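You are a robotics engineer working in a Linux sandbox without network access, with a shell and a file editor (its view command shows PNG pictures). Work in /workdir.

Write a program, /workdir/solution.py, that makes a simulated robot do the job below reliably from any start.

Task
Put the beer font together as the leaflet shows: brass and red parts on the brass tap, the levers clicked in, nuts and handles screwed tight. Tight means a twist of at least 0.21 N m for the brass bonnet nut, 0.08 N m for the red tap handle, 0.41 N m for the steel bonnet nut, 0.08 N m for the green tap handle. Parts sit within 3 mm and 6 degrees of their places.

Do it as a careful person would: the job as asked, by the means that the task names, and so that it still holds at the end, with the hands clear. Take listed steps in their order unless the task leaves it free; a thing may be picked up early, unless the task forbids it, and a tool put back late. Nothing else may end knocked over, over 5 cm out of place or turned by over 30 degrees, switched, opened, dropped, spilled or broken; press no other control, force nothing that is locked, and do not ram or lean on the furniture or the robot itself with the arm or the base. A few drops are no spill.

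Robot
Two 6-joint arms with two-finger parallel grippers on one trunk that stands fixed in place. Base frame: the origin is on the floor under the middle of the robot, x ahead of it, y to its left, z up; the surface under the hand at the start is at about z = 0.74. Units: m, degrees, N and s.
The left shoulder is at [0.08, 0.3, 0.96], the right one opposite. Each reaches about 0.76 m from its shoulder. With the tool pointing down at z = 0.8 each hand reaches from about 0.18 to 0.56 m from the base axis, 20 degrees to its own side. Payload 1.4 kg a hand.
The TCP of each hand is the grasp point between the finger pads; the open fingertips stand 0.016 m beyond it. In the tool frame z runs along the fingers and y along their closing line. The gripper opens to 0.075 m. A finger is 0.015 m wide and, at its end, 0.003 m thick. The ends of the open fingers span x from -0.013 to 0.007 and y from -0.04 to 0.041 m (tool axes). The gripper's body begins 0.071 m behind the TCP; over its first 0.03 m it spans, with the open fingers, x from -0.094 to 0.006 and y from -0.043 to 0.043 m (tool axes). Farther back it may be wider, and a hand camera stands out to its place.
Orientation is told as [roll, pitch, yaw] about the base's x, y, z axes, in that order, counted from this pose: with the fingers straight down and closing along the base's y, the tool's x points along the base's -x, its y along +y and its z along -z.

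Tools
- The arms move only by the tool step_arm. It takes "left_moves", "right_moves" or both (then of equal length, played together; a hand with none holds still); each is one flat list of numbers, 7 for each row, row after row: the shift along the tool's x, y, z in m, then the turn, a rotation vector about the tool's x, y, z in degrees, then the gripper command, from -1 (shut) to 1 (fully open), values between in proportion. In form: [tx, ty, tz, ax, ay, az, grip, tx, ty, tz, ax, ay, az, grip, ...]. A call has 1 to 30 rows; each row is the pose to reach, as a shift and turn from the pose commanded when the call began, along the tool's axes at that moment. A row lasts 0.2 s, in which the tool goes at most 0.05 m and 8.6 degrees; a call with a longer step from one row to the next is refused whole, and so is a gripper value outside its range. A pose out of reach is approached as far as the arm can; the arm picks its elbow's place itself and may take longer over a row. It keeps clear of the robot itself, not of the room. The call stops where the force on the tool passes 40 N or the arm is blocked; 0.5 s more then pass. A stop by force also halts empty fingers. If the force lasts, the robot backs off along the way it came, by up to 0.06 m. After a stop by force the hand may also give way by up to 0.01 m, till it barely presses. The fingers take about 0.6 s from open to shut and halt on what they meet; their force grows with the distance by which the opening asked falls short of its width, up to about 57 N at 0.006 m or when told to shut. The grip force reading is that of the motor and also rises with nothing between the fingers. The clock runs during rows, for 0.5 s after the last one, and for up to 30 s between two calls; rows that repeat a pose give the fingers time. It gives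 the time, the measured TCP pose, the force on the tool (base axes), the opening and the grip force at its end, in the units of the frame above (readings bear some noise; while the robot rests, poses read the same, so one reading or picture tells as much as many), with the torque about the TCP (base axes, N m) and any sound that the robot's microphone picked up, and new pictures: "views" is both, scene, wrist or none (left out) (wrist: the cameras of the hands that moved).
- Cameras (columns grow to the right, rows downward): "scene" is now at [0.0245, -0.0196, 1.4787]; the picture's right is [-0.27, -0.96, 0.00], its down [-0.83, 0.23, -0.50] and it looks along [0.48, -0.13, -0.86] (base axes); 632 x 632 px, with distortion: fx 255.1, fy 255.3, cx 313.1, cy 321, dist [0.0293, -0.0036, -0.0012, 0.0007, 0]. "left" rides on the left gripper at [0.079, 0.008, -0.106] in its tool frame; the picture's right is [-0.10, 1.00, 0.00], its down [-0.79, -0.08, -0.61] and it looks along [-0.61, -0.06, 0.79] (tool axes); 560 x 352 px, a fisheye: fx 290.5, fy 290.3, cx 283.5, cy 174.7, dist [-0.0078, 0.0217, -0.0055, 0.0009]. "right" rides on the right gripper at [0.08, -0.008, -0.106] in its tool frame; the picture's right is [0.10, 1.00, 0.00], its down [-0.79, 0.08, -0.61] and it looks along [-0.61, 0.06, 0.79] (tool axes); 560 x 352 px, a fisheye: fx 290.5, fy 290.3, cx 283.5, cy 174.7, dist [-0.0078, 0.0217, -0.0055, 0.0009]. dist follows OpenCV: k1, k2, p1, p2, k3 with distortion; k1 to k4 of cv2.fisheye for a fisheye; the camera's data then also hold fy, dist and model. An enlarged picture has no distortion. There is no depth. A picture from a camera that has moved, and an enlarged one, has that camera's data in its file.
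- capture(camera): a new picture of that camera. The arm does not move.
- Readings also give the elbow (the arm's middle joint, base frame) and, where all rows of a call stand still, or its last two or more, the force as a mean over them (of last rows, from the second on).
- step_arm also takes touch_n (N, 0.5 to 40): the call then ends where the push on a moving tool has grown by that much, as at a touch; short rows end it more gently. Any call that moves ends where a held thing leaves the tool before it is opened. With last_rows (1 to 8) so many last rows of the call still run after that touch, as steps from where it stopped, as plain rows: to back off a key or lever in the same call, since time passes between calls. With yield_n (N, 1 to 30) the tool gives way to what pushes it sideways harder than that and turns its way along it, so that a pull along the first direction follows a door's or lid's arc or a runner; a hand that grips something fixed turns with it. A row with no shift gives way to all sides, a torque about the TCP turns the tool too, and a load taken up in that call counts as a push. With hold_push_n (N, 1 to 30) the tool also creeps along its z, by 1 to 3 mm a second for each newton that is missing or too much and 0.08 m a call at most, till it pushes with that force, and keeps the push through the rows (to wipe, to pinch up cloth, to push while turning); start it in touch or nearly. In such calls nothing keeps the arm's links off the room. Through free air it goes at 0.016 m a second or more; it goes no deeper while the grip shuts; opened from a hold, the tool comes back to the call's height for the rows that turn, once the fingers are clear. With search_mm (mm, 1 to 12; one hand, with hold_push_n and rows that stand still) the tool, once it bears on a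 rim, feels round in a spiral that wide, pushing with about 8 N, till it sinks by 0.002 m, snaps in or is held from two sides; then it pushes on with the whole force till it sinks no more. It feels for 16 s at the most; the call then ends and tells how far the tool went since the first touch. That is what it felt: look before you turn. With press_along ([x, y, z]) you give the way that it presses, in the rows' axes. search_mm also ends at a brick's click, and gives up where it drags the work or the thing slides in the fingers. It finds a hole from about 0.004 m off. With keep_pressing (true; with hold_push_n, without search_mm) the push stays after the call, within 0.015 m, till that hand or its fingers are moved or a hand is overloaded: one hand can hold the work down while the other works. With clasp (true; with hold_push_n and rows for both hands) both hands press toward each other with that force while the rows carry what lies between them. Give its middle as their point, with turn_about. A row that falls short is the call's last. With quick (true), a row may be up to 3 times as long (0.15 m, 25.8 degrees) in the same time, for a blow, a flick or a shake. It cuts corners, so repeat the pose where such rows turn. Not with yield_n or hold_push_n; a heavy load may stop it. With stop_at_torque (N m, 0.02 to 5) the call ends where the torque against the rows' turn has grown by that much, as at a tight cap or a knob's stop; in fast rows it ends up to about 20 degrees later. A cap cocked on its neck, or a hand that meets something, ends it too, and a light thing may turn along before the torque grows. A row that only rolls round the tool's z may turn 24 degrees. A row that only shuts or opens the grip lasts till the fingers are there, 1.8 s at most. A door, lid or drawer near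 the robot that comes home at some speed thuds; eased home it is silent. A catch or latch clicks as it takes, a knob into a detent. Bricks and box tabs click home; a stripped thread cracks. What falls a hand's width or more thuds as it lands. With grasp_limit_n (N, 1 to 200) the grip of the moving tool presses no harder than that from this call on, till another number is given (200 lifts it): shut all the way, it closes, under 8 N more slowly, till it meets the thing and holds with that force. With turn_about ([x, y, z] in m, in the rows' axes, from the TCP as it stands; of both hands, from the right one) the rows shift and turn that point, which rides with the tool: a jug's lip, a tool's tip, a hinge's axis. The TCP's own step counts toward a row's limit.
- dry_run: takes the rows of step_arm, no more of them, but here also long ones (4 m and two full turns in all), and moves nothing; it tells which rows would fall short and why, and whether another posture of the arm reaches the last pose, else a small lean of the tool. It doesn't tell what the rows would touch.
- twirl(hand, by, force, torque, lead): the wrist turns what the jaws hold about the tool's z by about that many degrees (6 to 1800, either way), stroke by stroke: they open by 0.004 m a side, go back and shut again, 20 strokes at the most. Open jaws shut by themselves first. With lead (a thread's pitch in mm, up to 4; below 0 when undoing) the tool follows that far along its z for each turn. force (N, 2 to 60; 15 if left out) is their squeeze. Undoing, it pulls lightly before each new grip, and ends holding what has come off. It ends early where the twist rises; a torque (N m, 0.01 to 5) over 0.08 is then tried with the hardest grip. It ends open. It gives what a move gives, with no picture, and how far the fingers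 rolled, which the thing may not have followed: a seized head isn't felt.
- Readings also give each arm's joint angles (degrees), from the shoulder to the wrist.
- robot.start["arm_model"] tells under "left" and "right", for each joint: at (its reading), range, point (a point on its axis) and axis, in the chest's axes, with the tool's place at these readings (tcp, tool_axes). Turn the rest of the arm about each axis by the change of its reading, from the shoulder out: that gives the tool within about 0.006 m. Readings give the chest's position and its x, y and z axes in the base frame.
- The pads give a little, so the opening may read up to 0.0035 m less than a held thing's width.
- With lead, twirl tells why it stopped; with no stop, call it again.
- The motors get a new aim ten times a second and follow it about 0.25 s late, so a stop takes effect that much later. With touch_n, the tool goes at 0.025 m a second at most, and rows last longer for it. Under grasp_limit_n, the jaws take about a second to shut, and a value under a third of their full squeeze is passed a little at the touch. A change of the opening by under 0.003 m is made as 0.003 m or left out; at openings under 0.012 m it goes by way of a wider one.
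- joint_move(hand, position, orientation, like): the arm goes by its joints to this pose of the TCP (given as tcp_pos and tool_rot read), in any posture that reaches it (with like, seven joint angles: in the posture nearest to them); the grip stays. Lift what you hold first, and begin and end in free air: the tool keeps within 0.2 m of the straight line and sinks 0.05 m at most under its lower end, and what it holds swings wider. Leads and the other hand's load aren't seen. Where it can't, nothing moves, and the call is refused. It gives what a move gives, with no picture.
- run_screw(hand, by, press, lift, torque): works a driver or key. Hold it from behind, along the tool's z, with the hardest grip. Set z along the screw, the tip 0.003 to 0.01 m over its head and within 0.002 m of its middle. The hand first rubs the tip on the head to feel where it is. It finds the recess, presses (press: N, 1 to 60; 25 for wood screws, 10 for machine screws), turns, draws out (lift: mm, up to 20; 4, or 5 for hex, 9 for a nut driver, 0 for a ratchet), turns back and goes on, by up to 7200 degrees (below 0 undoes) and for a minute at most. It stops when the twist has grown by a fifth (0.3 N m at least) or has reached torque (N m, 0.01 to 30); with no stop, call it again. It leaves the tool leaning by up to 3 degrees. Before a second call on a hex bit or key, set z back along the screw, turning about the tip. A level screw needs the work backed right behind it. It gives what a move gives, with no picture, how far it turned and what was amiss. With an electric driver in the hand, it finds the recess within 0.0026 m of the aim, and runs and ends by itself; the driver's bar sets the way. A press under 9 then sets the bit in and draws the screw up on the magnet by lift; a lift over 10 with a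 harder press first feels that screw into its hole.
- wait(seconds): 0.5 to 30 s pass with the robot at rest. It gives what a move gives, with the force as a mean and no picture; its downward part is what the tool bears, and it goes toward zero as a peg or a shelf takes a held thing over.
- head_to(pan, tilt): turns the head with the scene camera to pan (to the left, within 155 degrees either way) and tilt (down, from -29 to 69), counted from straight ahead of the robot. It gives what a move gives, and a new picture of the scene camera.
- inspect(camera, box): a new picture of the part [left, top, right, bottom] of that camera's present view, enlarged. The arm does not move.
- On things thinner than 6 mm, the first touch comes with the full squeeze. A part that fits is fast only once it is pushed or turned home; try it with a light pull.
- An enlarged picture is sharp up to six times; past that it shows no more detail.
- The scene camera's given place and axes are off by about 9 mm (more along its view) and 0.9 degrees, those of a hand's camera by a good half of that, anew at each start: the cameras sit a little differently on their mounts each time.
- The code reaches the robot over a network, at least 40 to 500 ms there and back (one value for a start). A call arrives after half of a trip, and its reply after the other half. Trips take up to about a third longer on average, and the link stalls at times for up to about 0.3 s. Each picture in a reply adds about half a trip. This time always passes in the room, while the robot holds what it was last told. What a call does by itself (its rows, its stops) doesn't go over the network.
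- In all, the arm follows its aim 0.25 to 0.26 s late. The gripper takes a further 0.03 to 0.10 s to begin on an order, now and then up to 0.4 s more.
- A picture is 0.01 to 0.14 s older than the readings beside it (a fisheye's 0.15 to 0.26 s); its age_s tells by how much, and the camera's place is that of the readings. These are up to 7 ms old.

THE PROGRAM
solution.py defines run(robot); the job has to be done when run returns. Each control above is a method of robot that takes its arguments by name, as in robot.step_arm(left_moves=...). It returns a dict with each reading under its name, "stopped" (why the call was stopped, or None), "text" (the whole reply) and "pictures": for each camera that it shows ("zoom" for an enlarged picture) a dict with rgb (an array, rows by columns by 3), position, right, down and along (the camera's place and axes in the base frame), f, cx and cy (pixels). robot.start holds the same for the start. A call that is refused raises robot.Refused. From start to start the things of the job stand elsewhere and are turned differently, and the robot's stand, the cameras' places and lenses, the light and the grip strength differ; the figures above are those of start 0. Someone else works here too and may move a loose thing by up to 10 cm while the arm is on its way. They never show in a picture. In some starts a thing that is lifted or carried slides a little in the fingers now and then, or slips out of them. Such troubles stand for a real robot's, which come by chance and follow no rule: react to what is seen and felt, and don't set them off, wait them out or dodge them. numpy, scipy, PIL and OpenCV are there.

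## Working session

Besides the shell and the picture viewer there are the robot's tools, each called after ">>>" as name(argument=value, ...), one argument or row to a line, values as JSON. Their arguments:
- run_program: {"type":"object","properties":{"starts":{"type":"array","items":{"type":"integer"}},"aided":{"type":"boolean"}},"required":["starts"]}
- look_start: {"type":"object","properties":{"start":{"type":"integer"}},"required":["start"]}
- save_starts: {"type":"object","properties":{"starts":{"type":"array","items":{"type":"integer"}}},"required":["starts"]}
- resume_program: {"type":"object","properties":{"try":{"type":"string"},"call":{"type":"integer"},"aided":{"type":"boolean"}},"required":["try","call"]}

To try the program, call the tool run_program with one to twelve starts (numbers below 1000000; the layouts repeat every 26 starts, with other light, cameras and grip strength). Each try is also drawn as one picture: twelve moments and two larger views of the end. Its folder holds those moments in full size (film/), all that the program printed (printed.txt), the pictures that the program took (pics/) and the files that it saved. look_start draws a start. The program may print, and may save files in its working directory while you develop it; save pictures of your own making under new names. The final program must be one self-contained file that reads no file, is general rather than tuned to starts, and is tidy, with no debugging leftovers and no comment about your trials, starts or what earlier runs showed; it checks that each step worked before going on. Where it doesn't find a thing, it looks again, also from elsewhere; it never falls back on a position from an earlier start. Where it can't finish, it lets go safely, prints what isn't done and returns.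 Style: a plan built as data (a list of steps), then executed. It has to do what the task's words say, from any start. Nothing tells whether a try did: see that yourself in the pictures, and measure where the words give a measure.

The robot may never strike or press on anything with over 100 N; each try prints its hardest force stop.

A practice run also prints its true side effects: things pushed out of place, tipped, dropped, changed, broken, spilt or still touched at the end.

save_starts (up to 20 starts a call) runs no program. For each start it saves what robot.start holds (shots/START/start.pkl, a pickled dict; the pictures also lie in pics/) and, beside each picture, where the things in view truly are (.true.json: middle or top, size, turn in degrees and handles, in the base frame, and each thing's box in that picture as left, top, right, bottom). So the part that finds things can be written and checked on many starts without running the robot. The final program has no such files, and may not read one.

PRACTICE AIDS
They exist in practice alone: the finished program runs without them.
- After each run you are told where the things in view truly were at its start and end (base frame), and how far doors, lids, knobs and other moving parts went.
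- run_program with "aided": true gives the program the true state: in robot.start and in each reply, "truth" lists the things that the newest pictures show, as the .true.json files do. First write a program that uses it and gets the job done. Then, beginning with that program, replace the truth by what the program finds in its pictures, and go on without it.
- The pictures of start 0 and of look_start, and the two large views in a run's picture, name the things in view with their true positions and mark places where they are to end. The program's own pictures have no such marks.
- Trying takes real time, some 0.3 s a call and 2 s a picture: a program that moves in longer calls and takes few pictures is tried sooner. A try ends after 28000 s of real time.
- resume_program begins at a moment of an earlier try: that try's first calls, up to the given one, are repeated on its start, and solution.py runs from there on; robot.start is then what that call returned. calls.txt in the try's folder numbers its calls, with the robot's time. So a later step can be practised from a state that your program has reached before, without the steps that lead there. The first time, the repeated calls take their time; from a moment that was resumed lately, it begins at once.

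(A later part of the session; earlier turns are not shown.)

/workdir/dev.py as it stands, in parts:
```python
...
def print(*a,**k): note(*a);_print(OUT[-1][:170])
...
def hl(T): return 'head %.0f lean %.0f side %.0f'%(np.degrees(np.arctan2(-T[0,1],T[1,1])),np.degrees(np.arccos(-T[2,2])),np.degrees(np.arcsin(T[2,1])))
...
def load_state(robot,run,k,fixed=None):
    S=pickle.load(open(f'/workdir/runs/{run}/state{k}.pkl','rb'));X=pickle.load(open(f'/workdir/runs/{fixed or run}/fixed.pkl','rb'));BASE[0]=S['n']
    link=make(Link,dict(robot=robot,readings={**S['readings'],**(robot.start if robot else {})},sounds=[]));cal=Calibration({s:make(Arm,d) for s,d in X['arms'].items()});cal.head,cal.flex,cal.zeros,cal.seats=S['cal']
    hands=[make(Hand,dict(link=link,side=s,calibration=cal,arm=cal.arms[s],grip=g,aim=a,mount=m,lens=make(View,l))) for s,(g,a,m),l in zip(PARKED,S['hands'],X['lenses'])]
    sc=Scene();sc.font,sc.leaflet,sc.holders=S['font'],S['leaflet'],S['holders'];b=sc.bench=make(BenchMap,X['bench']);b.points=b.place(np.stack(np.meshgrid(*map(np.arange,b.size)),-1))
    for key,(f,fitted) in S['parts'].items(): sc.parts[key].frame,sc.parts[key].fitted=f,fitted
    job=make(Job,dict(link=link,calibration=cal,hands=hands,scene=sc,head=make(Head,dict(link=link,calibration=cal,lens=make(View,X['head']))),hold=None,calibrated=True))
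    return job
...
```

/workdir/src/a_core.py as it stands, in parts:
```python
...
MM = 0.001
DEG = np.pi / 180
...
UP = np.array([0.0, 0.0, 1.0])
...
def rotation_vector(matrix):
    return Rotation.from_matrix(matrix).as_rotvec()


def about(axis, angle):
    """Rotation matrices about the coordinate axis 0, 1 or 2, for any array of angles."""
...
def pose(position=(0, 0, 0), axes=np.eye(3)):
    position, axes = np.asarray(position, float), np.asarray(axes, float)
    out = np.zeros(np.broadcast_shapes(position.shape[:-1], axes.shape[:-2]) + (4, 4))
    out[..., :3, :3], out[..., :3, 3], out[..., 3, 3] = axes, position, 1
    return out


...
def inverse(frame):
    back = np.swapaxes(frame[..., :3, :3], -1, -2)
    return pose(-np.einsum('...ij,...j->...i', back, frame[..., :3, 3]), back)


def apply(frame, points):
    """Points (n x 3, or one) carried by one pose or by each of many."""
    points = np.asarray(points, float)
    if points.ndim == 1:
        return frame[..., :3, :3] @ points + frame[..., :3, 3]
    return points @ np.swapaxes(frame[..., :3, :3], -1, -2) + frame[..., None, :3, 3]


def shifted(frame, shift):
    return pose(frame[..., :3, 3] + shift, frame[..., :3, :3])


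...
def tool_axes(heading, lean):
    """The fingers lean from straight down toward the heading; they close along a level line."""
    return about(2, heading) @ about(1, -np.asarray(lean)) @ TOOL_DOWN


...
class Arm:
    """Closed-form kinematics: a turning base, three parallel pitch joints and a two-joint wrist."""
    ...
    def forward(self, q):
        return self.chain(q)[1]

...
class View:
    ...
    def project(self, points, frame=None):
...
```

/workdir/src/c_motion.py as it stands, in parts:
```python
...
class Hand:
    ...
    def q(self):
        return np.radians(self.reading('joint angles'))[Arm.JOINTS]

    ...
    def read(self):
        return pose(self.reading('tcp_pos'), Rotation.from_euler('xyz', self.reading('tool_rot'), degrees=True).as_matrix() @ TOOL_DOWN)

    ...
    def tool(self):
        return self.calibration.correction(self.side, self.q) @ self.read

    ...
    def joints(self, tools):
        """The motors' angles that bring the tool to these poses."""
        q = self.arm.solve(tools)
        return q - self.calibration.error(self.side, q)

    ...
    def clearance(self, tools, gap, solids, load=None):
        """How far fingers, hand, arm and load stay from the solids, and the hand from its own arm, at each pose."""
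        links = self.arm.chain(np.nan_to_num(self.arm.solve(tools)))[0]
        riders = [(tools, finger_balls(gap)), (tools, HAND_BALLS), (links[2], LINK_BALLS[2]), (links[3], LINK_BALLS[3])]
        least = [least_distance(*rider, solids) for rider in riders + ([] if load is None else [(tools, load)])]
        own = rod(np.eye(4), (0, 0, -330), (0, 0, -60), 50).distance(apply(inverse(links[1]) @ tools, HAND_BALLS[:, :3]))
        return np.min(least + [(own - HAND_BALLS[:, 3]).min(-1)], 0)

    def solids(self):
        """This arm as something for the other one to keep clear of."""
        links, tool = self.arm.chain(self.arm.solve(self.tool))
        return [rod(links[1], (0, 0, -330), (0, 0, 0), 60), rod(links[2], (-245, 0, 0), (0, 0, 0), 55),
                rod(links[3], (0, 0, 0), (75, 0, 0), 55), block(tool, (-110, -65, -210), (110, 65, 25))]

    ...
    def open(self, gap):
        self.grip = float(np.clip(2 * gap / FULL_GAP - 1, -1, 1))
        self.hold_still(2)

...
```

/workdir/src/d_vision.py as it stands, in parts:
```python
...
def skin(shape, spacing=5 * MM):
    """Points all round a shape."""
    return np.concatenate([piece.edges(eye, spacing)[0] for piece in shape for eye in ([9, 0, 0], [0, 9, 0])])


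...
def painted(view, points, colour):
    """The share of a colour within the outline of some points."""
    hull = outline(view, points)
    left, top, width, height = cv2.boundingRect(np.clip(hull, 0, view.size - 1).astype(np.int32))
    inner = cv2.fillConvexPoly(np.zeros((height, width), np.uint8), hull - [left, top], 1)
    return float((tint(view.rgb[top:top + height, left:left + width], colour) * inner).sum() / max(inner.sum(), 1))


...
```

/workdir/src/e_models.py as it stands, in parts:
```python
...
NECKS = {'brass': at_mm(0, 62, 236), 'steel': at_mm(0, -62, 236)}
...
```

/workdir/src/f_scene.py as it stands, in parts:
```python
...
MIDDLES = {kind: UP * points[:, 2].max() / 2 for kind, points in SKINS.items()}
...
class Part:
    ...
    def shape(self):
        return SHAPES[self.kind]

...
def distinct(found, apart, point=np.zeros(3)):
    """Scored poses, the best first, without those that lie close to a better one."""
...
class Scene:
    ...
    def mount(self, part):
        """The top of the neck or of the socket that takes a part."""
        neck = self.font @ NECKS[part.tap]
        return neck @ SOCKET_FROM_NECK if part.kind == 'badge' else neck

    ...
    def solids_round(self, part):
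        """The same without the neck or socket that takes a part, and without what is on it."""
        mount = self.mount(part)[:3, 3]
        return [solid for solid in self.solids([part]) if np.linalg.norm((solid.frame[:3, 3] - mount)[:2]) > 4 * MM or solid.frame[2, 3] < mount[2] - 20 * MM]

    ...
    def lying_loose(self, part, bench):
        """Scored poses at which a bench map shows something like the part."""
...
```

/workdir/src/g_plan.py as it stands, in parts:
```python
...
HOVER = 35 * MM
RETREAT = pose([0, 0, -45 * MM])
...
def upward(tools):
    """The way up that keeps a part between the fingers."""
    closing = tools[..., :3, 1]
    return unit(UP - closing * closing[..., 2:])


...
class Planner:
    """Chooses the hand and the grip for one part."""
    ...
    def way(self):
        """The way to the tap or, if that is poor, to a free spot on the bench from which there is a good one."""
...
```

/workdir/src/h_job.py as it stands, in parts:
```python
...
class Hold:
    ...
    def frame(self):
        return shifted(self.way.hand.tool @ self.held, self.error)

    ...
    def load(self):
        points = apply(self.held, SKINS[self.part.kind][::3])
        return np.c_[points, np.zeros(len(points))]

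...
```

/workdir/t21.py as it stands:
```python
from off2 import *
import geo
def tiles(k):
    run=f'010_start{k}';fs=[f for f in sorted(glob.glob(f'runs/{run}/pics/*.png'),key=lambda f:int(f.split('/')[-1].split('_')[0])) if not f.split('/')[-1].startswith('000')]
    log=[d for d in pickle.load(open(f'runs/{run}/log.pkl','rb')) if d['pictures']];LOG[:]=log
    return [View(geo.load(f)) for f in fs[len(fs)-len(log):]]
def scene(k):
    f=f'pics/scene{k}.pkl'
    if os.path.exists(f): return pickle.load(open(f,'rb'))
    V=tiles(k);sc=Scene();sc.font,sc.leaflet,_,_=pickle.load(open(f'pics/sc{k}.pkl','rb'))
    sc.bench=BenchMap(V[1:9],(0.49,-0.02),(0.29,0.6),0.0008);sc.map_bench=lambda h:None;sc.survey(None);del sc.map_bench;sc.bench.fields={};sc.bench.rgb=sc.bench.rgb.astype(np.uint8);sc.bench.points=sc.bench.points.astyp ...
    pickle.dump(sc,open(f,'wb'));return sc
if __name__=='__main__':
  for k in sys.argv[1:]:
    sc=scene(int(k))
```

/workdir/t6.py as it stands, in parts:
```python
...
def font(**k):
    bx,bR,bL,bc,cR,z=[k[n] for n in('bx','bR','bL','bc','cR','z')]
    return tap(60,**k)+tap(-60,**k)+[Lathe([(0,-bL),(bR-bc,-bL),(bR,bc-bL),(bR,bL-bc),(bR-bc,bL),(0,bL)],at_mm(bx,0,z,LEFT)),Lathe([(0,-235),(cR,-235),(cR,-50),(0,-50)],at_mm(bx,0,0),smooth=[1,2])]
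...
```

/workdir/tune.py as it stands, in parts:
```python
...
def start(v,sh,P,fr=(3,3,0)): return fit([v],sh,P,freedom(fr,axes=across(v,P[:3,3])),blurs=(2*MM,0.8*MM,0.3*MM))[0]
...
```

```bash
cd /workdir && cat > t41.py <<'X'
import pickle,numpy as np,sys
np.set_printoptions(precision=2,suppress=True,linewidth=200)
L=pickle.load(open('runs/033_start0/log.pkl','rb'))
for i in list(range(447,470))+list(range(540,556))+list(range(733,750)):
    d=L[i];T=[t for t in d.get('truth',[]) if t['name'] in('brass bonnet nut','red tap handle')]
    s='left'
    print(i+1,d['call'][:4],d['args'].get('grasp_limit_n'),'gf',d[s+'_gripper_force'],'gap',d[s+'_finger_gap'],'rot',d[s+'_tool_rot'][2],'M',d[s+'_wrist_torque'],'F',d[s+'_contact_force'],[t['yaw'] for t in T if (i<600)==('nut' in t['name'])])
X
python3 t41.py
```

```text
448 step 18 gf 17.0 gap 0.031 rot 26.4 M [-0.08, -0.08, 0.0] F [-0.7, 2.4, 0.2] [132.0]
449 step None gf 16.2 gap 0.0307 rot -81.3 M [0.05, 0.15, -0.09] F [2.2, -0.8, 0.7] [24.0]
450 join None gf 16.2 gap 0.0307 rot -81.4 M [-0.04, 0.08, -0.01] F [0.4, -1.0, -0.6] [24.0]
451 step None gf 0.1 gap 0.0427 rot -81.4 M [0.0, 0.0, 0.02] F [0.6, -0.3, 0.4] [24.0]
452 step None gf 0.0 gap 0.0427 rot 25.8 M [-0.01, 0.04, -0.02] F [-0.6, 1.9, 0.1] [24.0]
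453 step 28 gf 28.0 gap 0.0312 rot 26.6 M [-0.16, -0.12, -0.02] F [-1.8, 1.7, -0.5] [24.0]
454 step None gf 27.4 gap 0.0312 rot 24.7 M [0.03, -0.04, 0.09] F [0.8, -2.6, 1.0] [22.0]
455 step None gf 27.7 gap 0.0312 rot 22.3 M [-0.08, -0.08, 0.11] F [0.0, -2.4, 0.2] [20.0]
456 step None gf 27.8 gap 0.0312 rot 19.4 M [-0.12, -0.1, 0.11] F [0.4, -1.9, 0.5] [20.0]
457 step None gf 26.9 gap 0.0312 rot 16.6 M [-0.11, -0.08, 0.11] F [0.1, -1.7, 0.3] [20.0]
458 step None gf 26.1 gap 0.031 rot 13.6 M [-0.03, -0.07, 0.1] F [0.4, -2.3, 0.2] [20.0]
459 step None gf 24.4 gap 0.0307 rot 10.6 M [0.03, -0.04, 0.15] F [1.3, -2.2, 0.6] [20.0]
460 step None gf 23.4 gap 0.0307 rot 7.9 M [0.09, 0.03, 0.16] F [3.4, -2.3, -0.6] [19.0]
461 step None gf 23.8 gap 0.0307 rot 5.6 M [0.1, -0.14, 0.22] F [3.7, -1.6, -0.2] [17.0]
462 step None gf 24.6 gap 0.0307 rot 3.1 M [0.06, -0.09, 0.24] F [2.8, -3.4, 0.2] [15.0]
463 step None gf 24.9 gap 0.0307 rot 0.3 M [-0.13, -0.02, 0.2] F [1.9, -1.1, -0.9] [15.0]
464 step None gf 26.8 gap 0.0312 rot -2.9 M [-0.11, -0.02, 0.22] F [1.8, -1.7, 0.3] [14.0]
465 step None gf 26.9 gap 0.0312 rot -5.8 M [-0.05, 0.01, 0.21] F [1.9, -1.8, -0.2] [14.0]
466 step None gf 27.8 gap 0.0312 rot -9.3 M [-0.09, 0.02, 0.25] F [1.9, -1.1, 0.1] [14.0]
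467 step None gf 0.1 gap 0.0454 rot -11.6 M [-0.03, -0.01, 0.03] F [1.0, -0.3, -0.4] [14.0]
468 step None gf 0.0 gap 0.0454 rot 25.9 M [0.0, 0.0, -0.02] F [-0.7, 3.0, -1.5] [14.0]
469 step None gf 0.1 gap 0.0454 rot 25.9 M [-0.02, -0.02, -0.03] F [-0.6, 1.5, -0.5] [14.0]
470 step 18 gf 13.7 gap 0.0312 rot 26.2 M [-0.05, -0.06, 0.06] F [0.1, 1.9, -0.1] [14.0]
541 step 28 gf 27.8 gap 0.0307 rot 26.1 M [0.21, 0.23, 0.23] F [1.1, -0.9, 1.0] [8.0]
542 step None gf 28.1 gap 0.0307 rot 24.9 M [0.05, 0.07, 0.26] F [1.1, -2.9, 0.6] [8.0]
543 step None gf 28.7 gap 0.0307 rot 23.0 M [0.06, -0.08, 0.21] F [1.4, -2.6, 0.2] [8.0]
544 step None gf 29.6 gap 0.031 rot 20.7 M [-0.03, -0.07, 0.31] F [-0.4, -1.7, -1.4] [8.0]
545 step None gf 31.2 gap 0.0312 rot 17.6 M [0.01, 0.01, 0.24] F [1.6, -2.7, 1.6] [8.0]
546 step None gf 31.7 gap 0.0312 rot 14.4 M [-0.24, -0.12, 0.16] F [-0.4, 0.2, 0.9] [7.0]
547 step None gf 27.7 gap 0.0314 rot 11.4 M [-0.03, -0.02, 0.22] F [1.7, -2.3, -0.1] [7.0]
548 step None gf 27.1 gap 0.0312 rot 7.8 M [0.03, -0.01, 0.27] F [1.8, -1.7, -0.7] [7.0]
549 step None gf 27.0 gap 0.0312 rot 4.7 M [0.06, -0.01, 0.25] F [1.4, -2.2, -1.2] [7.0]
550 step None gf 25.9 gap 0.0312 rot 2.0 M [-0.05, 0.03, 0.22] F [2.7, -2.1, 0.9] [7.0]
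551 step None gf 24.2 gap 0.031 rot -1.3 M [0.0, -0.03, 0.19] F [3.9, -1.3, -0.4] [7.0]
552 step None gf 28.6 gap 0.0307 rot -4.2 M [0.26, -0.07, 0.27] F [3.3, -2.5, 0.7] [7.0]
553 step None gf 28.1 gap 0.0307 rot -6.2 M [0.13, -0.12, 0.39] F [6.2, -4.7, 0.0] [7.0]
554 step None gf 29.5 gap 0.031 rot -8.4 M [-0.09, 0.0, 0.36] F [2.0, -2.0, 0.7] [7.0]
555 step None gf 0.1 gap 0.0449 rot -11.5 M [0.02, -0.01, 0.03] F [0.4, -0.6, -1.0] [7.0]
556 step None gf 0.0 gap 0.0449 rot 25.8 M [0.01, 0.02, -0.01] F [-0.7, 0.7, -0.5] [7.0]
734 step None gf 0.1 gap 0.0312 rot 21.1 M [-0.03, 0.04, -0.02] F [0.2, 0.4, -0.8] [-87.0]
735 step 25 gf 21.9 gap 0.0202 rot 21.9 M [0.14, 0.12, -0.03] F [1.0, -1.9, 1.9] [-87.0]
736 step None gf 21.4 gap 0.0202 rot -89.3 M [0.02, 0.04, 0.04] F [-2.2, 0.2, -0.1] [164.0]
737 step None gf 0.1 gap 0.0312 rot -89.3 M [0.01, 0.01, 0.02] F [0.4, -0.1, 0.3] [164.0]
738 step None gf 0.0 gap 0.0312 rot 22.0 M [0.0, 0.01, -0.03] F [-0.3, 2.4, -1.0] [164.0]
739 step None gf 0.0 gap 0.0312 rot 22.0 M [0.01, 0.0, -0.01] F [-1.1, 1.8, -0.5] [164.0]
740 step 25 gf 21.2 gap 0.0204 rot 22.0 M [0.03, -0.06, -0.06] F [0.0, 1.0, 0.9] [164.0]
741 step None gf 21.7 gap 0.0204 rot 6.3 M [0.02, -0.14, -0.05] F [0.3, -0.5, -0.5] [148.0]
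742 join None gf 21.1 gap 0.0204 rot 6.1 M [-0.03, -0.07, -0.03] F [-0.5, 0.0, -0.1] [148.0]
743 step None gf 0.0 gap 0.0312 rot 6.1 M [-0.03, -0.02, 0.0] F [-0.4, 0.7, 0.4] [148.0]
744 step None gf 0.0 gap 0.0312 rot 21.3 M [-0.03, 0.0, -0.01] F [-0.9, 0.9, -0.8] [148.0]
745 step 45 gf 44.2 gap 0.0199 rot 21.6 M [0.06, 0.19, -0.08] F [2.0, -2.1, 3.4] [148.0]
746 step None gf 44.8 gap 0.0199 rot 19.1 M [0.05, 0.29, 0.12] F [1.1, -1.9, 2.4] [146.0]
747 step None gf 44.6 gap 0.0199 rot 16.8 M [0.34, 0.37, 0.67] F [2.5, -2.9, 1.3] [144.0]
748 step None gf 45.0 gap 0.0202 rot 14.6 M [0.39, 0.26, 0.73] F [3.0, -2.5, 0.6] [144.0]
749 step None gf 0.1 gap 0.0331 rot 13.4 M [-0.01, -0.01, 0.04] F [1.1, -1.4, 0.5] [144.0]
750 step None gf 0.1 gap 0.0331 rot 21.6 M [0.02, 0.06, 0.01] F [-0.9, 1.9, -0.3] [144.0]
```

```bash
cd /workdir && cat off2.py t23.py t32.py; ls runs | tail -30 | tr '\n' ' '; ls shots | tr '\n' ' '
```

```text
import glob,os
os.environ['OMP_NUM_THREADS']='1'
for _f in sorted(glob.glob('/workdir/src/[a-x]_*.py'))+['/workdir/dev.py']: exec(compile(open(_f).read(),_f,'exec'))
import builtins
print=builtins.print
def note(*a): print(*a)

import json
def lv(p):
    d=json.load(open(p+'.json'));d['rgb']=np.array(Image.open(p+'.png').convert('RGB'));return View(d)
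def load_fits(run,pick=lambda f:True):
    F=[f for f in pickle.load(open(f'/workdir/runs/{run}/fits.pkl','rb')) if pick(f)];want={tuple(np.round(v['centre'],1)) for f in F for v in f['views']};ims={}
    for p in glob.glob(f'/workdir/runs/{run}/pics/*.json'):
        d=json.load(open(p))
        if any(abs(d['cx']-w[0])+abs(d['cy']-w[1])<0.3 for w in want):
            im=np.array(Image.open(p[:-5]+'.png').convert('RGB'));ims[int(im.sum(dtype=np.int64))]=im
    dec=lambda sh:[Lathe(d['corners']/MM,d['frame'],d['smooth']) if t=='Lathe' else Brick(d['low']/MM,d['high']/MM) for t,d in sh]
    for f in F:
        f['views']=[make(View,v|dict(rgb=ims[v['rgb']])) for v in f['views']];f['shape']=dec(f['shape']);f['cover']=[(dec(s),x) for s,x in f['cover']]
    return F
def sheet(ims,cols=4,path='/workdir/pics/a.png'):
    size=ims[0].shape[0];c=min(len(ims),cols);W=np.zeros((size*-(-len(ims)//c),size*c,3),np.uint8)
    for k,i in enumerate(ims): W[k//c*size:k//c*size+size,k%c*size:k%c*size+size]=i
    cv2.imwrite(path,W[...,::-1])
from t21 import *
import off2
job=load_state(None,'029_start0',1);lines=[];off2.note=lambda *a:lines.append(' '.join(map(str,a)))
for k in sys.argv[1:]:
    sc=job.scene=scene(int(k));o=[];T=time.time()
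    for action,*a in PLAN[1:-1]:
        part=sc.parts[tuple(a)];tag=part.tap[0]+part.kind[:3]
        try:
            if action=='fit':
                w=Planner(job.hands,sc,part).way()
                if not w.to_tap: o.append('%s R%.2f'%(tag,w.merit));part.frame=w.target;w=Planner(job.hands,sc,part).way()
                if w.merit<0.6 or not w.to_tap: o.append('%s %.2f%s'%(tag,w.merit,'' if w.to_tap else 'RR'))
            else:
                h,g,H=stroke_plan(job.hands,sc,part)
                if np.ptp(H)<100*DEG: o.append('%s screw %d'%(tag,np.ptp(H)/DEG))
        except Trouble as e: o.append('%s FAIL'%tag)
        part.frame,part.fitted=shifted(sc.mount(part),UP*FITTINGS[part.kind].seat),True
    print(k,'%.0fs'%(time.time()-T),' | '.join(o))
exec(open('off2.py').read())
import off2
for k in map(int,sys.argv[1:]):
    sc=pickle.load(open(f'pics/scene{k}.pkl','rb'));old={key:p.middle for key,p in sc.parts.items()}
    b=sc.bench;b.fields={};sc.map_bench=lambda h:None;off2.LOG[:]=[];off2.note=lambda *a:None
    ch=off2.Scene.choose;S={}
    def choose(self,part,found,least):
        d=off2.distinct(found,0.015,off2.MIDDLES[part.kind]);S[part.kind,part.tap]=[round(x[1],2) for x in d[:2]];return ch(self,part,found,least)
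    off2.Scene.choose=choose;sc.survey(None);off2.Scene.choose=ch
    print(k,len(sc.holders),' '.join('%s%s:%s%s'%(key[1][0],key[0][:3],'NONE' if p.frame is None else '%.0f'%(1000*np.linalg.norm(p.middle-old[key])),S[key]) for key,p in sc.parts.items() if key[0]!='ring').replace(', ','/'))
010_start32 010_start7 010_start8 010_start9 011_start0 012_start0 013_start0 014_start0 015_start0 016_start0 017_start0 018_start0 019_start0 020_start0 021_start0 022_start0 023_start0 024_start0 025_start0 026_start0 027_start0 028_start0 028_start1 029_start0 030_start0 031_start0 032_start0 033_start0 033_start7 034_start0 0 1 10 11 12 13 14 15 2 3 4 5 6 7 8 9 
```

```bash
cd /workdir && cat t21.py; cat > t42.py <<'X'
from t21 import *
import off2
job=load_state(None,'033_start0',1);off2.note=lambda *a:None
for k in (7,8,9,10,11,12,13,14,15,30,31,32):
    sc=job.scene=scene(k);o=[]
    for low in (22,34,42):
        def slack(self,q,low=low):
            lo=self.limits[:,0].copy();lo[2]=low*DEG
            return np.nan_to_num(np.minimum(q-lo,self.limits[:,1]-q).min(-1),nan=-1)
        Arm.slack=slack
        for tap in NECKS:
            part=sc.parts['badge',tap]
            try:
                w=Planner(job.hands,sc,part).way();T=w.target@w.grip.tool
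                o.append('%s%s %.2f e%.0f l%.0f s%.0f'%(w.hand.side[0],'' if w.to_tap else 'R',w.merit,w.hand.joints(shifted(T,UP*0.018))[2]/DEG,np.degrees(np.arccos(-T[2,2])),np.degrees(np.arcsin(T[2,1]))))
            except Trouble: o.append('FAIL')
        o.append('|')
    print(k,np.round(sc.font[:2,3]*1000),' '.join(o))
X
timeout 570 python3 t42.py
```

```text
from off2 import *
import geo
def tiles(k):
    run=f'010_start{k}';fs=[f for f in sorted(glob.glob(f'runs/{run}/pics/*.png'),key=lambda f:int(f.split('/')[-1].split('_')[0])) if not f.split('/')[-1].startswith('000')]
    log=[d for d in pickle.load(open(f'runs/{run}/log.pkl','rb')) if d['pictures']];LOG[:]=log
    return [View(geo.load(f)) for f in fs[len(fs)-len(log):]]
def scene(k):
    f=f'pics/scene{k}.pkl'
    if os.path.exists(f): return pickle.load(open(f,'rb'))
    V=tiles(k);sc=Scene();sc.font,sc.leaflet,_,_=pickle.load(open(f'pics/sc{k}.pkl','rb'))
    sc.bench=BenchMap(V[1:9],(0.49,-0.02),(0.29,0.6),0.0008);sc.map_bench=lambda h:None;sc.survey(None);del sc.map_bench;sc.bench.fields={};sc.bench.rgb=sc.bench.rgb.astype(np.uint8);sc.bench.points=sc.bench.points.astype(np.float32)
    pickle.dump(sc,open(f,'wb'));return sc
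if __name__=='__main__':
  for k in sys.argv[1:]:
    sc=scene(int(k))
7 [567. -84.] r 1.02 e52 l64 s30 r 1.18 e55 l60 s0 | r 1.01 e52 l64 s30 r 1.17 e55 l60 s0 | r 0.82 e52 l64 s30 r 1.14 e55 l60 s0 |
8 [497. -90.] r 1.12 e48 l52 s15 r 1.20 e62 l50 s0 | r 1.04 e65 l56 s30 r 1.20 e62 l50 s0 | r 1.04 e65 l56 s30 r 1.18 e62 l50 s0 |
9 [485.  62.] l 1.20 e60 l50 s0 r 1.18 e50 l60 s0 | l 1.20 e60 l50 s0 r 1.15 e50 l60 s0 | l 1.17 e60 l50 s0 r 1.12 e64 l61 s15 |
10 [ 460. -133.] r 1.18 e79 l60 s0 r 1.20 e79 l50 s0 | r 1.14 e71 l52 s15 r 1.20 e79 l50 s0 | r 1.14 e71 l52 s15 r 1.20 e79 l50 s0 |
11 [539. -81.] r 1.06 e67 l71 s15 r 1.18 e65 l60 s0 | r 1.06 e67 l71 s15 r 1.18 e65 l60 s0 | r 1.06 e67 l71 s15 r 1.18 e65 l60 s0 |
12 [525. -41.] l 1.17 e65 l70 s0 r 1.18 e64 l60 s0 | l 1.17 e65 l70 s0 r 1.18 e64 l60 s0 | l 1.16 e65 l70 s0 r 1.17 e64 l60 s0 |
13 [466. -99.] r 1.17 e70 l60 s0 r 1.20 e74 l50 s0 | r 1.16 e87 l70 s0 r 1.20 e74 l50 s0 | r 1.13 e87 l70 s0 r 1.20 e74 l50 s0 |
14 [524. -37.] l 1.16 e41 l60 s0 r 1.18 e63 l60 s0 | l 1.13 e57 l61 s-15 r 1.18 e63 l60 s0 | l 1.09 e57 l61 s-15 r 1.17 e63 l60 s0 |
15 [523. -96.] r 0.79 e54 l56 s30 r 1.20 e50 l50 s0 | r 0.79 e54 l56 s30 r 1.18 e73 l60 s0 | r 0.78 e72 l64 s30 r 1.18 e73 l60 s0 |
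30 [481.  -3.] l 1.20 e48 l50 s0 r 1.20 e50 l50 s0 | l 1.17 e71 l60 s0 r 1.17 e50 l50 s0 | l 1.17 e71 l60 s0 r 1.16 e72 l60 s0 |
31 [ 584. -145.] r 1.07 e49 l71 s-15 r 1.17 e54 l60 s0 | r 1.03 e49 l71 s-15 r 1.15 e54 l60 s0 | r 0.79 e63 l71 s15 r 1.09 e54 l60 s0 |
32 [625.  16.] l 0.33 e38 l69 s-45 r 0.29 e38 l69 s45 | l 0.31 e38 l69 s-45 r 0.26 e38 l69 s45 | FAIL r 0.10 e56 l76 s45 |
```

```bash
cd /workdir && cat > t43.py <<'X'
from off2 import *
for r in ('033_start0','033_start7','028_start1','029_start0'):
    try: S=pickle.load(open(f'runs/{r}/state1.pkl','rb'))
    except Exception as e: print(r,e);continue
    head,flex,zeros,seats=S['cal'];print(r,'head',head*np.r_[[1000]*3,[1/DEG]*3],'flex',flex*100,[z/DEG for z in zeros.values()],S['font'][:3,3]*1000)
L=pickle.load(open('runs/033_start7/log.pkl','rb'))
for i in (100,104,108,118,125): print(i+1,L[i]['right_joint angles'],L[i]['right_tcp_pos'],L[i]['right_tool_rot'])
print([ (t['name'],t['centre']) for t in L[85].get('truth',[]) if 'font' in t['name']])
X
python3 t43.py; ls cals; sed -n 1,40p cal2.py | cut -c1-220; grep -n "range" -A8 start0/pics/000_left.json | head -5; python3 -c "
import pickle;S=pickle.load(open('/workdir/shots/0/start.pkl','rb'));print(S['arm_model']['left']['range'])"
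```

```text
033_start0 head [-4.8 -1.7 -5.  -0.4 -0.3 -0.8] flex [ 0.   2.5  1.6 13.  20.3 -0. ] [array([-1.3, -0.5, -0.7,  0.3, -1. , -0.9]), array([ 1.4, -0.7, -0.4, -2.5,  1.2, -0.6])] [486.4 -83.4 740.3]
033_start7 head [  2.6 -12.6   0.1   0.5  -0.8  -1.3] flex [ 0.   1.7  0.3 14.   9.6 -0. ] [array([-1.4, -0.3, -0.5,  1.3,  1.9, -0.8]), array([ 2. , -0.5, -0.8, -3.1, -0.1, -2.4])] [588.2 -72.4 741.6]
028_start1 [Errno 2] No such file or directory: 'runs/028_start1/state1.pkl'
029_start0 head [-6.1 -0.7 -6.6 -0.4 -0.2 -0.7] flex [ 0.   1.5  3.  11.6 14.4 -0. ] [array([-1.3, -0.2, -0.2, -0.5, -0.9, -0.4]), array([ 1.5, -0.3, -0.3, -3.1,  1.3, -0.3])] [485.4 -83.2 741.1]
101 [50.3, 70.0, 0.0, 54.6, 4.6, 126.6, 60.1] [0.5399, 0.1699, 0.7977] [43.6, -45.5, -46.7]
105 [22.9, 54.6, 0.0, 28.6, 35.0, 96.3, 39.0] [0.6725, -0.0312, 1.0567] [47.5, -45.8, -41.0]
0.pkl
import pickle,sys,kin,numpy as np
from geo import axes
from scipy.optimize import least_squares
from scipy.spatial.transform import Rotation as Rot
np.set_printoptions(precision=1,suppress=True,linewidth=200)
for st in sys.argv[1:]:
    S=pickle.load(open(f'shots/{st}/start.pkl','rb'));arms={h:kin.Arm(S,h) for h in('left','right')}
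    obs=[o for o in pickle.load(open(f'cal1_{st}.pkl','rb')) if o[3][1]>55 and o[3][2]<0.33]
    def res(x,pr=False):
        out=[]
        for H,d,h,r in obs:
            k=6+(12 if H=='right' else 0);a=arms[H];q=np.array(d[H+'_joint angles'])[kin.J]
            p0,R0=a.fk(q);p1,R1=a.fk(q+np.degrees(x[k:k+6]))
            cp=R0.T@(h['position']-p0);cR=R0.T@axes(h)
            P=p1+R1@(cp+x[k+6:k+9]);R=R1@Rot.from_rotvec(x[k+9:k+12]).as_matrix()@cR
            W=Rot.from_rotvec(x[3:5].tolist()+[x[5]]).as_matrix()
            c=np.array([0.45,0,0.74])
            Pm=h['position']+r[0][:3];Rm=Rot.from_rotvec(r[0][3:]).as_matrix()@axes(h)
            Pm=c+[x[0],x[1],0]+(1+x[2])*(Rot.from_rotvec([0,0,x[5]]).as_matrix()@(Pm-c));Rm=Rot.from_rotvec([0,0,x[5]]).as_matrix()@Rm
            dR=Rm@R.T
            tcp=Pm+dR@(p1-P)-p1
            e=np.r_[tcp/0.001,np.degrees(Rot.from_matrix(dR).as_rotvec())/0.2]
            if pr: print('  ',H[0],q.round(0).astype(int),e[:3],R1.T@e[3:]*0.2)
            out+=list(e)
        sig=np.r_[.015,.015,.012,1,1,.015,[.06]*6,[.003]*3,[.006]*3,[.06]*6,[.003]*3,[.006]*3]
        return np.r_[out,x/sig]
    r=least_squares(res,np.zeros(30),x_scale=0.01,loss='soft_l1');x=r.x
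    print(st,'world',x[:3]*1000,np.degrees(x[5]).round(1),'| L',np.degrees(x[6:12]),x[12:15]*1000,np.degrees(x[15:18]),'| R',np.degrees(x[18:24]),x[24:27]*1000,np.degrees(x[27:30]))
    E=res(x,st in'13')[:-30].reshape(-1,6);print('   rms',np.sqrt((E**2).mean(0))*[1,1,1,.2,.2,.2])
[[-148.0, 173.0], [-88.0, 118.0], [0.0, 0.0], [2.0, 175.0], [-88.0, 88.0], [2.0, 178.0], [-118.0, 118.0]]Traceback (most recent call last):
  File "/workdir/t43.py", line 7, in <module>
    for i in (100,104,108,118,125): print(i+1,L[i]['right_joint angles'],L[i]['right_tcp_pos'],L[i]['right_tool_rot'])
                                              ~~~~^^^^^^^^^^^^^^^^^^^^^^
KeyError: 'right_joint angles'
```

```bash
cd /workdir && cat > t44.py <<'X'
from off2 import *
for r,items in (('033_start0',[(108,'right','red beer badge'),(144,'right','red beer badge'),(165,'right','green beer badge'),(236,'left','brass tap lever'),(285,'left','white bearing ring'),(344,'left','brass bonnet nut'),(384,'left','brass bonnet nut')]),('033_start7',[(109,'right','red beer badge'),(126,'right','red beer badge')])):
    L=pickle.load(open(f'runs/{r}/log.pkl','rb'));job=load_state(None,r,1)
    for n,side,name in items:
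        R={}
        for d in L[:n]: R.update(d)
        job.link.readings.update(R);h=job.hands[side=='right']
        T=[t for d in L[n-2:n] for t in d.get('truth',[]) if t['name']==name];T.sort(key=lambda t:-t['centre'][2]);c=np.array(T[0]['centre'])
        print(r[4:],n,name,hl(h.read),'in read tool',apply(inverse(h.read),c)*1000,'tool-read',(h.tool-h.read)[:3,3]*1000,'rot',rotation_vector(h.tool[:3,:3]@h.read[:3,:3].T)/DEG,'fk-read',(h.arm.forward(h.q)-h.read)[:3,3]*1000,'q',h.q/DEG,T[0]['size'])
X
python3 t44.py
```

```text
start0 108 red beer badge head 0 lean 58 side -0 in read tool [ 7.6  7.2 -5.1] tool-read [-1.1 12.5  6.8] rot [ 0.1 -2.   0.9] fk-read [-0.4  0.3 -0.2] q [ 34.5  33.3  59.8  34.7 118.7  19.9] [0.062, 0.006, 0.083]
start0 144 red beer badge head 1 lean 61 side -1 in read tool [ 5.3  4.7 -4.1] tool-read [-1.6 12.3  6.9] rot [ 0.1 -2.   0.8] fk-read [-0.  -0.   0.5] q [ 35.   30.5  75.1  18.  120.2  17.1] [0.062, 0.006, 0.083]
start0 165 green beer badge head -0 lean 47 side 0 in read tool [3.1 2.7 4.1] tool-read [ 3.5 11.2  6.7] rot [-0.4 -2.3  1. ] fk-read [-0.2  0.3  0.6] q [ 19.4  26.4  63.6  44.4 104.2  13.7] [0.062, 0.006, 0.083]
start0 236 brass tap lever head -71 lean 91 side -0 in read tool [13.5 -0.7  8.1] tool-read [ 5.8  8.4 -1.4] rot [ 0.6 -0.2  0.3] fk-read [-0.3 -0.5 -0.2] q [ 24.   19.3 117.2 -47.5  43.5   1.1] [0.015, 0.015, 0.054]
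start0 285 white bearing ring head -20 lean 40 side -0 in read tool [ 6.6 -0.  13.8] tool-read [ 4.9  8.5 -0.8] rot [ 0.2  0.7 -0. ] fk-read [0.2 0.  0.6] q [ 41.4  35.8  48.4  57.4 103.7  16.9] [0.022, 0.022, 0.005]
start0 344 brass bonnet nut head -10 lean 41 side 0 in read tool [ 6.8 -1.9 10.1] tool-read [ 4.8  8.5 -1. ] rot [0.2 0.8 0. ] fk-read [ 0.3 -0.3 -0.1] q [ 42.8  39.   43.4  61.9 110.7  26.1] [0.032, 0.032, 0.018]
start0 384 brass bonnet nut head -10 lean 41 side 0 in read tool [ 6.7 -0.1 10.9] tool-read [ 5.   8.4 -1. ] rot [0.3 0.8 0. ] fk-read [ 0.1 -0.2  0.5] q [ 42.8  34.3  62.8  46.4 111.2  26. ] [0.032, 0.032, 0.018]
start7 109 red beer badge head -3 lean 62 side 31 in read tool [  8.2   2.2 -12.3] tool-read [-4.3 23.1 12.4] rot [-0.8 -3.4  3.2] fk-read [-0.   0.  -0.6] q [22.9 54.9 28.3 34.8 96.3 39. ] [0.062, 0.006, 0.083]
start7 126 red beer badge head -7 lean 60 side 29 in read tool [ 10.1  -0.4 -12.6] tool-read [-4.2 23.4 12.1] rot [-0.7 -3.2  3.3] fk-read [ 0.2 -0.3  0.5] q [ 23.9  61.   18.3  41.5 100.5  40.9] [0.062, 0.006, 0.083]
```

```bash
cd /workdir && python3 - <<'X'
import json,glob
for k in range(16):
    f=sorted(glob.glob(f'shots/{k}/pics/*scene*.true.json')+glob.glob(f'shots/{k}/*scene*.true.json'))[0];T=json.load(open(f))
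    T=T if isinstance(T,list) else T.get('things',T)
    print(k,[(t['centre'],t['yaw']) for t in T if 'font' in t['name']][:1],[t['centre'][:2] for t in T if 'badge' in t['name']])
X
```

```text
0 [] [[0.432, 0.171], [0.509, -0.449], [0.43, 0.2], [0.511, -0.419]]
1 [] [[0.612, 0.101], [0.537, -0.492], [0.54, -0.462]]
2 [] [[0.528, 0.065], [0.502, -0.485], [0.502, -0.455], [0.515, 0.092]]
3 [] [[0.509, 0.31], [0.526, -0.39], [0.501, 0.339], [0.515, -0.362]]
4 [] [[0.432, 0.254], [0.446, -0.258], [0.442, 0.283], [0.445, -0.228]]
5 [] [[0.633, 0.131], [0.574, -0.533]]
6 [] [[0.667, 0.287], [0.592, -0.339], [0.587, -0.309], [0.671, 0.316]]
7 [] [[0.53, 0.178], [0.614, -0.48], [0.533, 0.208], [0.613, -0.45]]
8 [] [[0.468, 0.225], [0.517, -0.438], [0.472, 0.254], [0.521, -0.408]]
9 [] [[0.504, 0.308], [0.495, -0.245], [0.502, 0.338], [0.485, -0.217]]
10 [] [[0.418, 0.175], [0.441, -0.475], [0.422, 0.204], [0.433, -0.446]]
11 [] [[0.581, 0.13], [0.461, -0.368], [0.462, -0.338], [0.565, 0.156]]
12 [] [[0.585, 0.158], [0.497, -0.344], [0.493, -0.315], [0.59, 0.188]]
13 [] [[0.438, 0.213], [0.496, -0.381], [0.439, 0.243], [0.503, -0.351]]
14 [] [[0.491, 0.222], [0.463, -0.321], [0.462, -0.291], [0.492, 0.252]]
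15 [] [[0.483, 0.126], [0.47, -0.427], [0.472, -0.398], [0.487, 0.156]]
```

```bash
cd /workdir && python3 - <<'X'
import json,glob
f=sorted(glob.glob(f'shots/0/pics/*scene*.true.json')+glob.glob(f'shots/0/*scene*.true.json'))[0];T=json.load(open(f))
T=T if isinstance(T,list) else T.get('things',T)
print([t['name'] for t in T])
for k in range(16):
    f=sorted(glob.glob(f'shots/{k}/pics/*scene*.true.json')+glob.glob(f'shots/{k}/*scene*.true.json'))[0];T=json.load(open(f))
    T=T if isinstance(T,list) else T.get('things',T)
    print(k,[(t['name'][:12],t.get('centre',t.get('top')),t.get('yaw')) for t in T if 'leaflet' in t['name'] or 'tower' in t['name'] or 'drip' in t['name'] or 'socket' in t['name']][:2])
X
```

```text
['white bearing ring', 'brass collar', 'red beer badge', 'white bearing ring', 'steel collar', 'green beer badge', 'brass tap lever', 'brass bonnet nut', 'red tap handle', 'steel tap lever', 'steel bonnet nut', 'green tap handle', 'steel parts holder', 'red badge holder', 'brass parts holder', 'green badge holder']
0 []
1 [('leaflet', [0.674, -0.435, 0.888], -90.0)]
2 []
3 []
4 []
5 []
6 []
7 []
8 []
9 []
10 []
11 []
12 []
13 []
14 []
15 []
```

```bash
cd /workdir && cat > t45.py <<'X'
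from t21 import *
import off2
job=load_state(None,'033_start0',1);off2.note=lambda *a:None
for z in job.calibration.zeros.values(): z[:]=0
sc=job.scene=scene(32);sc.font=shifted(sc.font,[0.012,0,0])
for tap,h in zip(NECKS,job.hands):
    part=sc.parts['badge',tap];S=sc.solids_round(part);R=[]
    for rel in(-17,-9):
      for lean in range(50,111,10):
        for roll in range(-70,71,10):
          for flip in(0,1):
            axes=about(0,roll*DEG)@tool_axes(0,lean*DEG)@about(2,flip*np.pi);g=pose(UP*52*MM-axes@UP*8*MM,axes);T=sc.mount(part)@g
            rl=shifted(T,UP*rel*MM);P=np.array([rl,rl@RETREAT,shifted(T,UP*14*MM)]);q=h.joints(P)
            if np.isnan(q).any(): continue
            lim=np.minimum(q-h.arm.limits[:,0],h.arm.limits[:,1]-q).min()/DEG
            room=h.clearance(P,72*MM,S).min()*1000
            src=part.frame@g;PB=np.array([shifted(src,s*HOVER*upward(src)) for s in(0,.5,1)]);qb=h.joints(PB)
            rb=h.clearance(PB,72*MM,sc.solids([part])).min()*1000
            R.append((min(q[:,2].min()/DEG-25,room*2,lim*2),rel,lean,roll,flip,q[:,2].min()/DEG,room,lim,qb[:,2].min()/DEG,rb))
    for r in sorted(R,reverse=True)[:9]: print(tap,np.round(r).astype(int))
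X
timeout 570 python3 t45.py 2>&1 | grep -v Warn
```

```text
brass [ 42  -9  80 -50   0  67  22  61  95 -11]
brass [ 40  -9  90 -40   0  71  20  50 100 -92]
brass [ 39  -9  90 -50   0  73  20  49  99 -54]
brass [ 39  -9  80 -40   0  64  25  62  97 -20]
brass [ 38  -9  80 -60   0  70  19  57  92  -6]
brass [ 37 -17  80 -40   0  64  19  62  97 -20]
brass [ 37  -9  70 -60   0  62  20  57  85  -2]
brass [ 36 -17  90 -40   0  71  18  48 100 -92]
brass [ 36  -9  90  40   0  61  20  53 104 -91]
steel [ 40  -9  90  40   0  67  20  52 125 -84]
steel [ 39  -9  80  50   0  64  22  62 119  -8]
steel [ 39  -9  90  50   0  69  20  50 123 -46]
steel [ 38  -9  80  60   0  68  19  56 117  -1]
steel [ 36  -9  70  60   0  61  20  56 110   0]
steel [ 36 -17  90  40   0  67  18  50 125 -84]
steel [ 35  -9  80  40   0  60  25  58 122 -14]
steel [ 35 -17  80  40   0  60  19  58 122 -14]
steel [ 35  -9  70  70   0  66  18  47 107  -2]
```

```bash
cd /workdir && sed -i 's/for rel in(-17,-9)/for rel in(-12,)/; s/range(50,111,10)/range(55,86,5)/; s/range(-70,71,10)/range(-65,66,5)/; s/for flip in(0,1)/for flip in(0,)/; s/R.append((min(q\[:,2\].min()\/DEG-25,room\*2,lim\*2)/R.append((min((q[:,2].min()\/DEG-30)*0.7,room,lim,rb)/' t45.py && timeout 570 python3 t45.py 2>&1 | grep -v Warn
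```

```text
brass [  3 -12  65 -40   0  39  23  37  86   3]
brass [  2 -12  60 -50   0  37  19  35  77   2]
brass [  2 -12  65 -45   0  44  21  42  84   2]
brass [  2 -12  65 -35   0  33  25  31  87   4]
brass [  2 -12  65 -50   0  49  20  47  83   2]
brass [  1 -12  80  55   0  42  18  40 104   1]
brass [  1 -12  65 -55   0  53  18  51  81   1]
brass [  1 -12  60 -55   0  43  18  41  75   1]
brass [  0 -12  55 -60   0  36  17  34  66   0]
steel [  6 -12  65  45   0  43  21  41 110   6]
steel [  5 -12  65  40   0  37  23  35 111   9]
steel [  3 -12  70  50   0  55  20  53 113   3]
steel [  3 -12  70  45   0  52  22  50 114   3]
steel [  3 -12  65  50   0  48  20  46 109   3]
steel [  2 -12  60  50   0  38  19  36 103   2]
steel [  1 -12  70  55   0  58  18  56 112   1]
steel [  1 -12  65  55   0  53  18  51 107   1]
steel [  1 -12  75  55   0  63  18  60 115   1]
```

```bash
cd /workdir && cat > t46.py <<'X'
from off2 import *
import off2
job=load_state(None,sys.argv[1],1);sc=job.scene;b=sc.bench;b.fields={}
part=sc.parts[sys.argv[2],sys.argv[3]];off2.note=lambda *a:None
found=distinct(sc.lying_loose(part,b),0.015,MIDDLES[part.kind]);im=np.ascontiguousarray(b.rgb.astype(np.uint8))
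for f,s in found:
    m=apply(f,MIDDLES[part.kind]);print(m*1000,'%.2f'%s,painted(b,apply(f,skin(part.shape[:1])),part.colour));u=b.project(m).astype(int);cv2.circle(im,tuple(u.tolist()),45,(255,255,0),1);cv2.putText(im,'%.2f'%s,tuple((u+[30,-30]).tolist()),0,0.6,(255,255,0),1)
cv2.imwrite('pics/a.png',im[...,::-1])
X
python3 t46.py 033_start7 lever steel
```

```text
[ 718.6 -199.7  746.3] 0.59 0.8705906783244144
[ 514.9 -441.1  745.6] 0.58 0.45441039848921827
[ 396.7 -609.5  745.7] 0.49 0.5615056156176413
[ 429.7 -607.8  745.8] 0.38 0.25541314610210725
```

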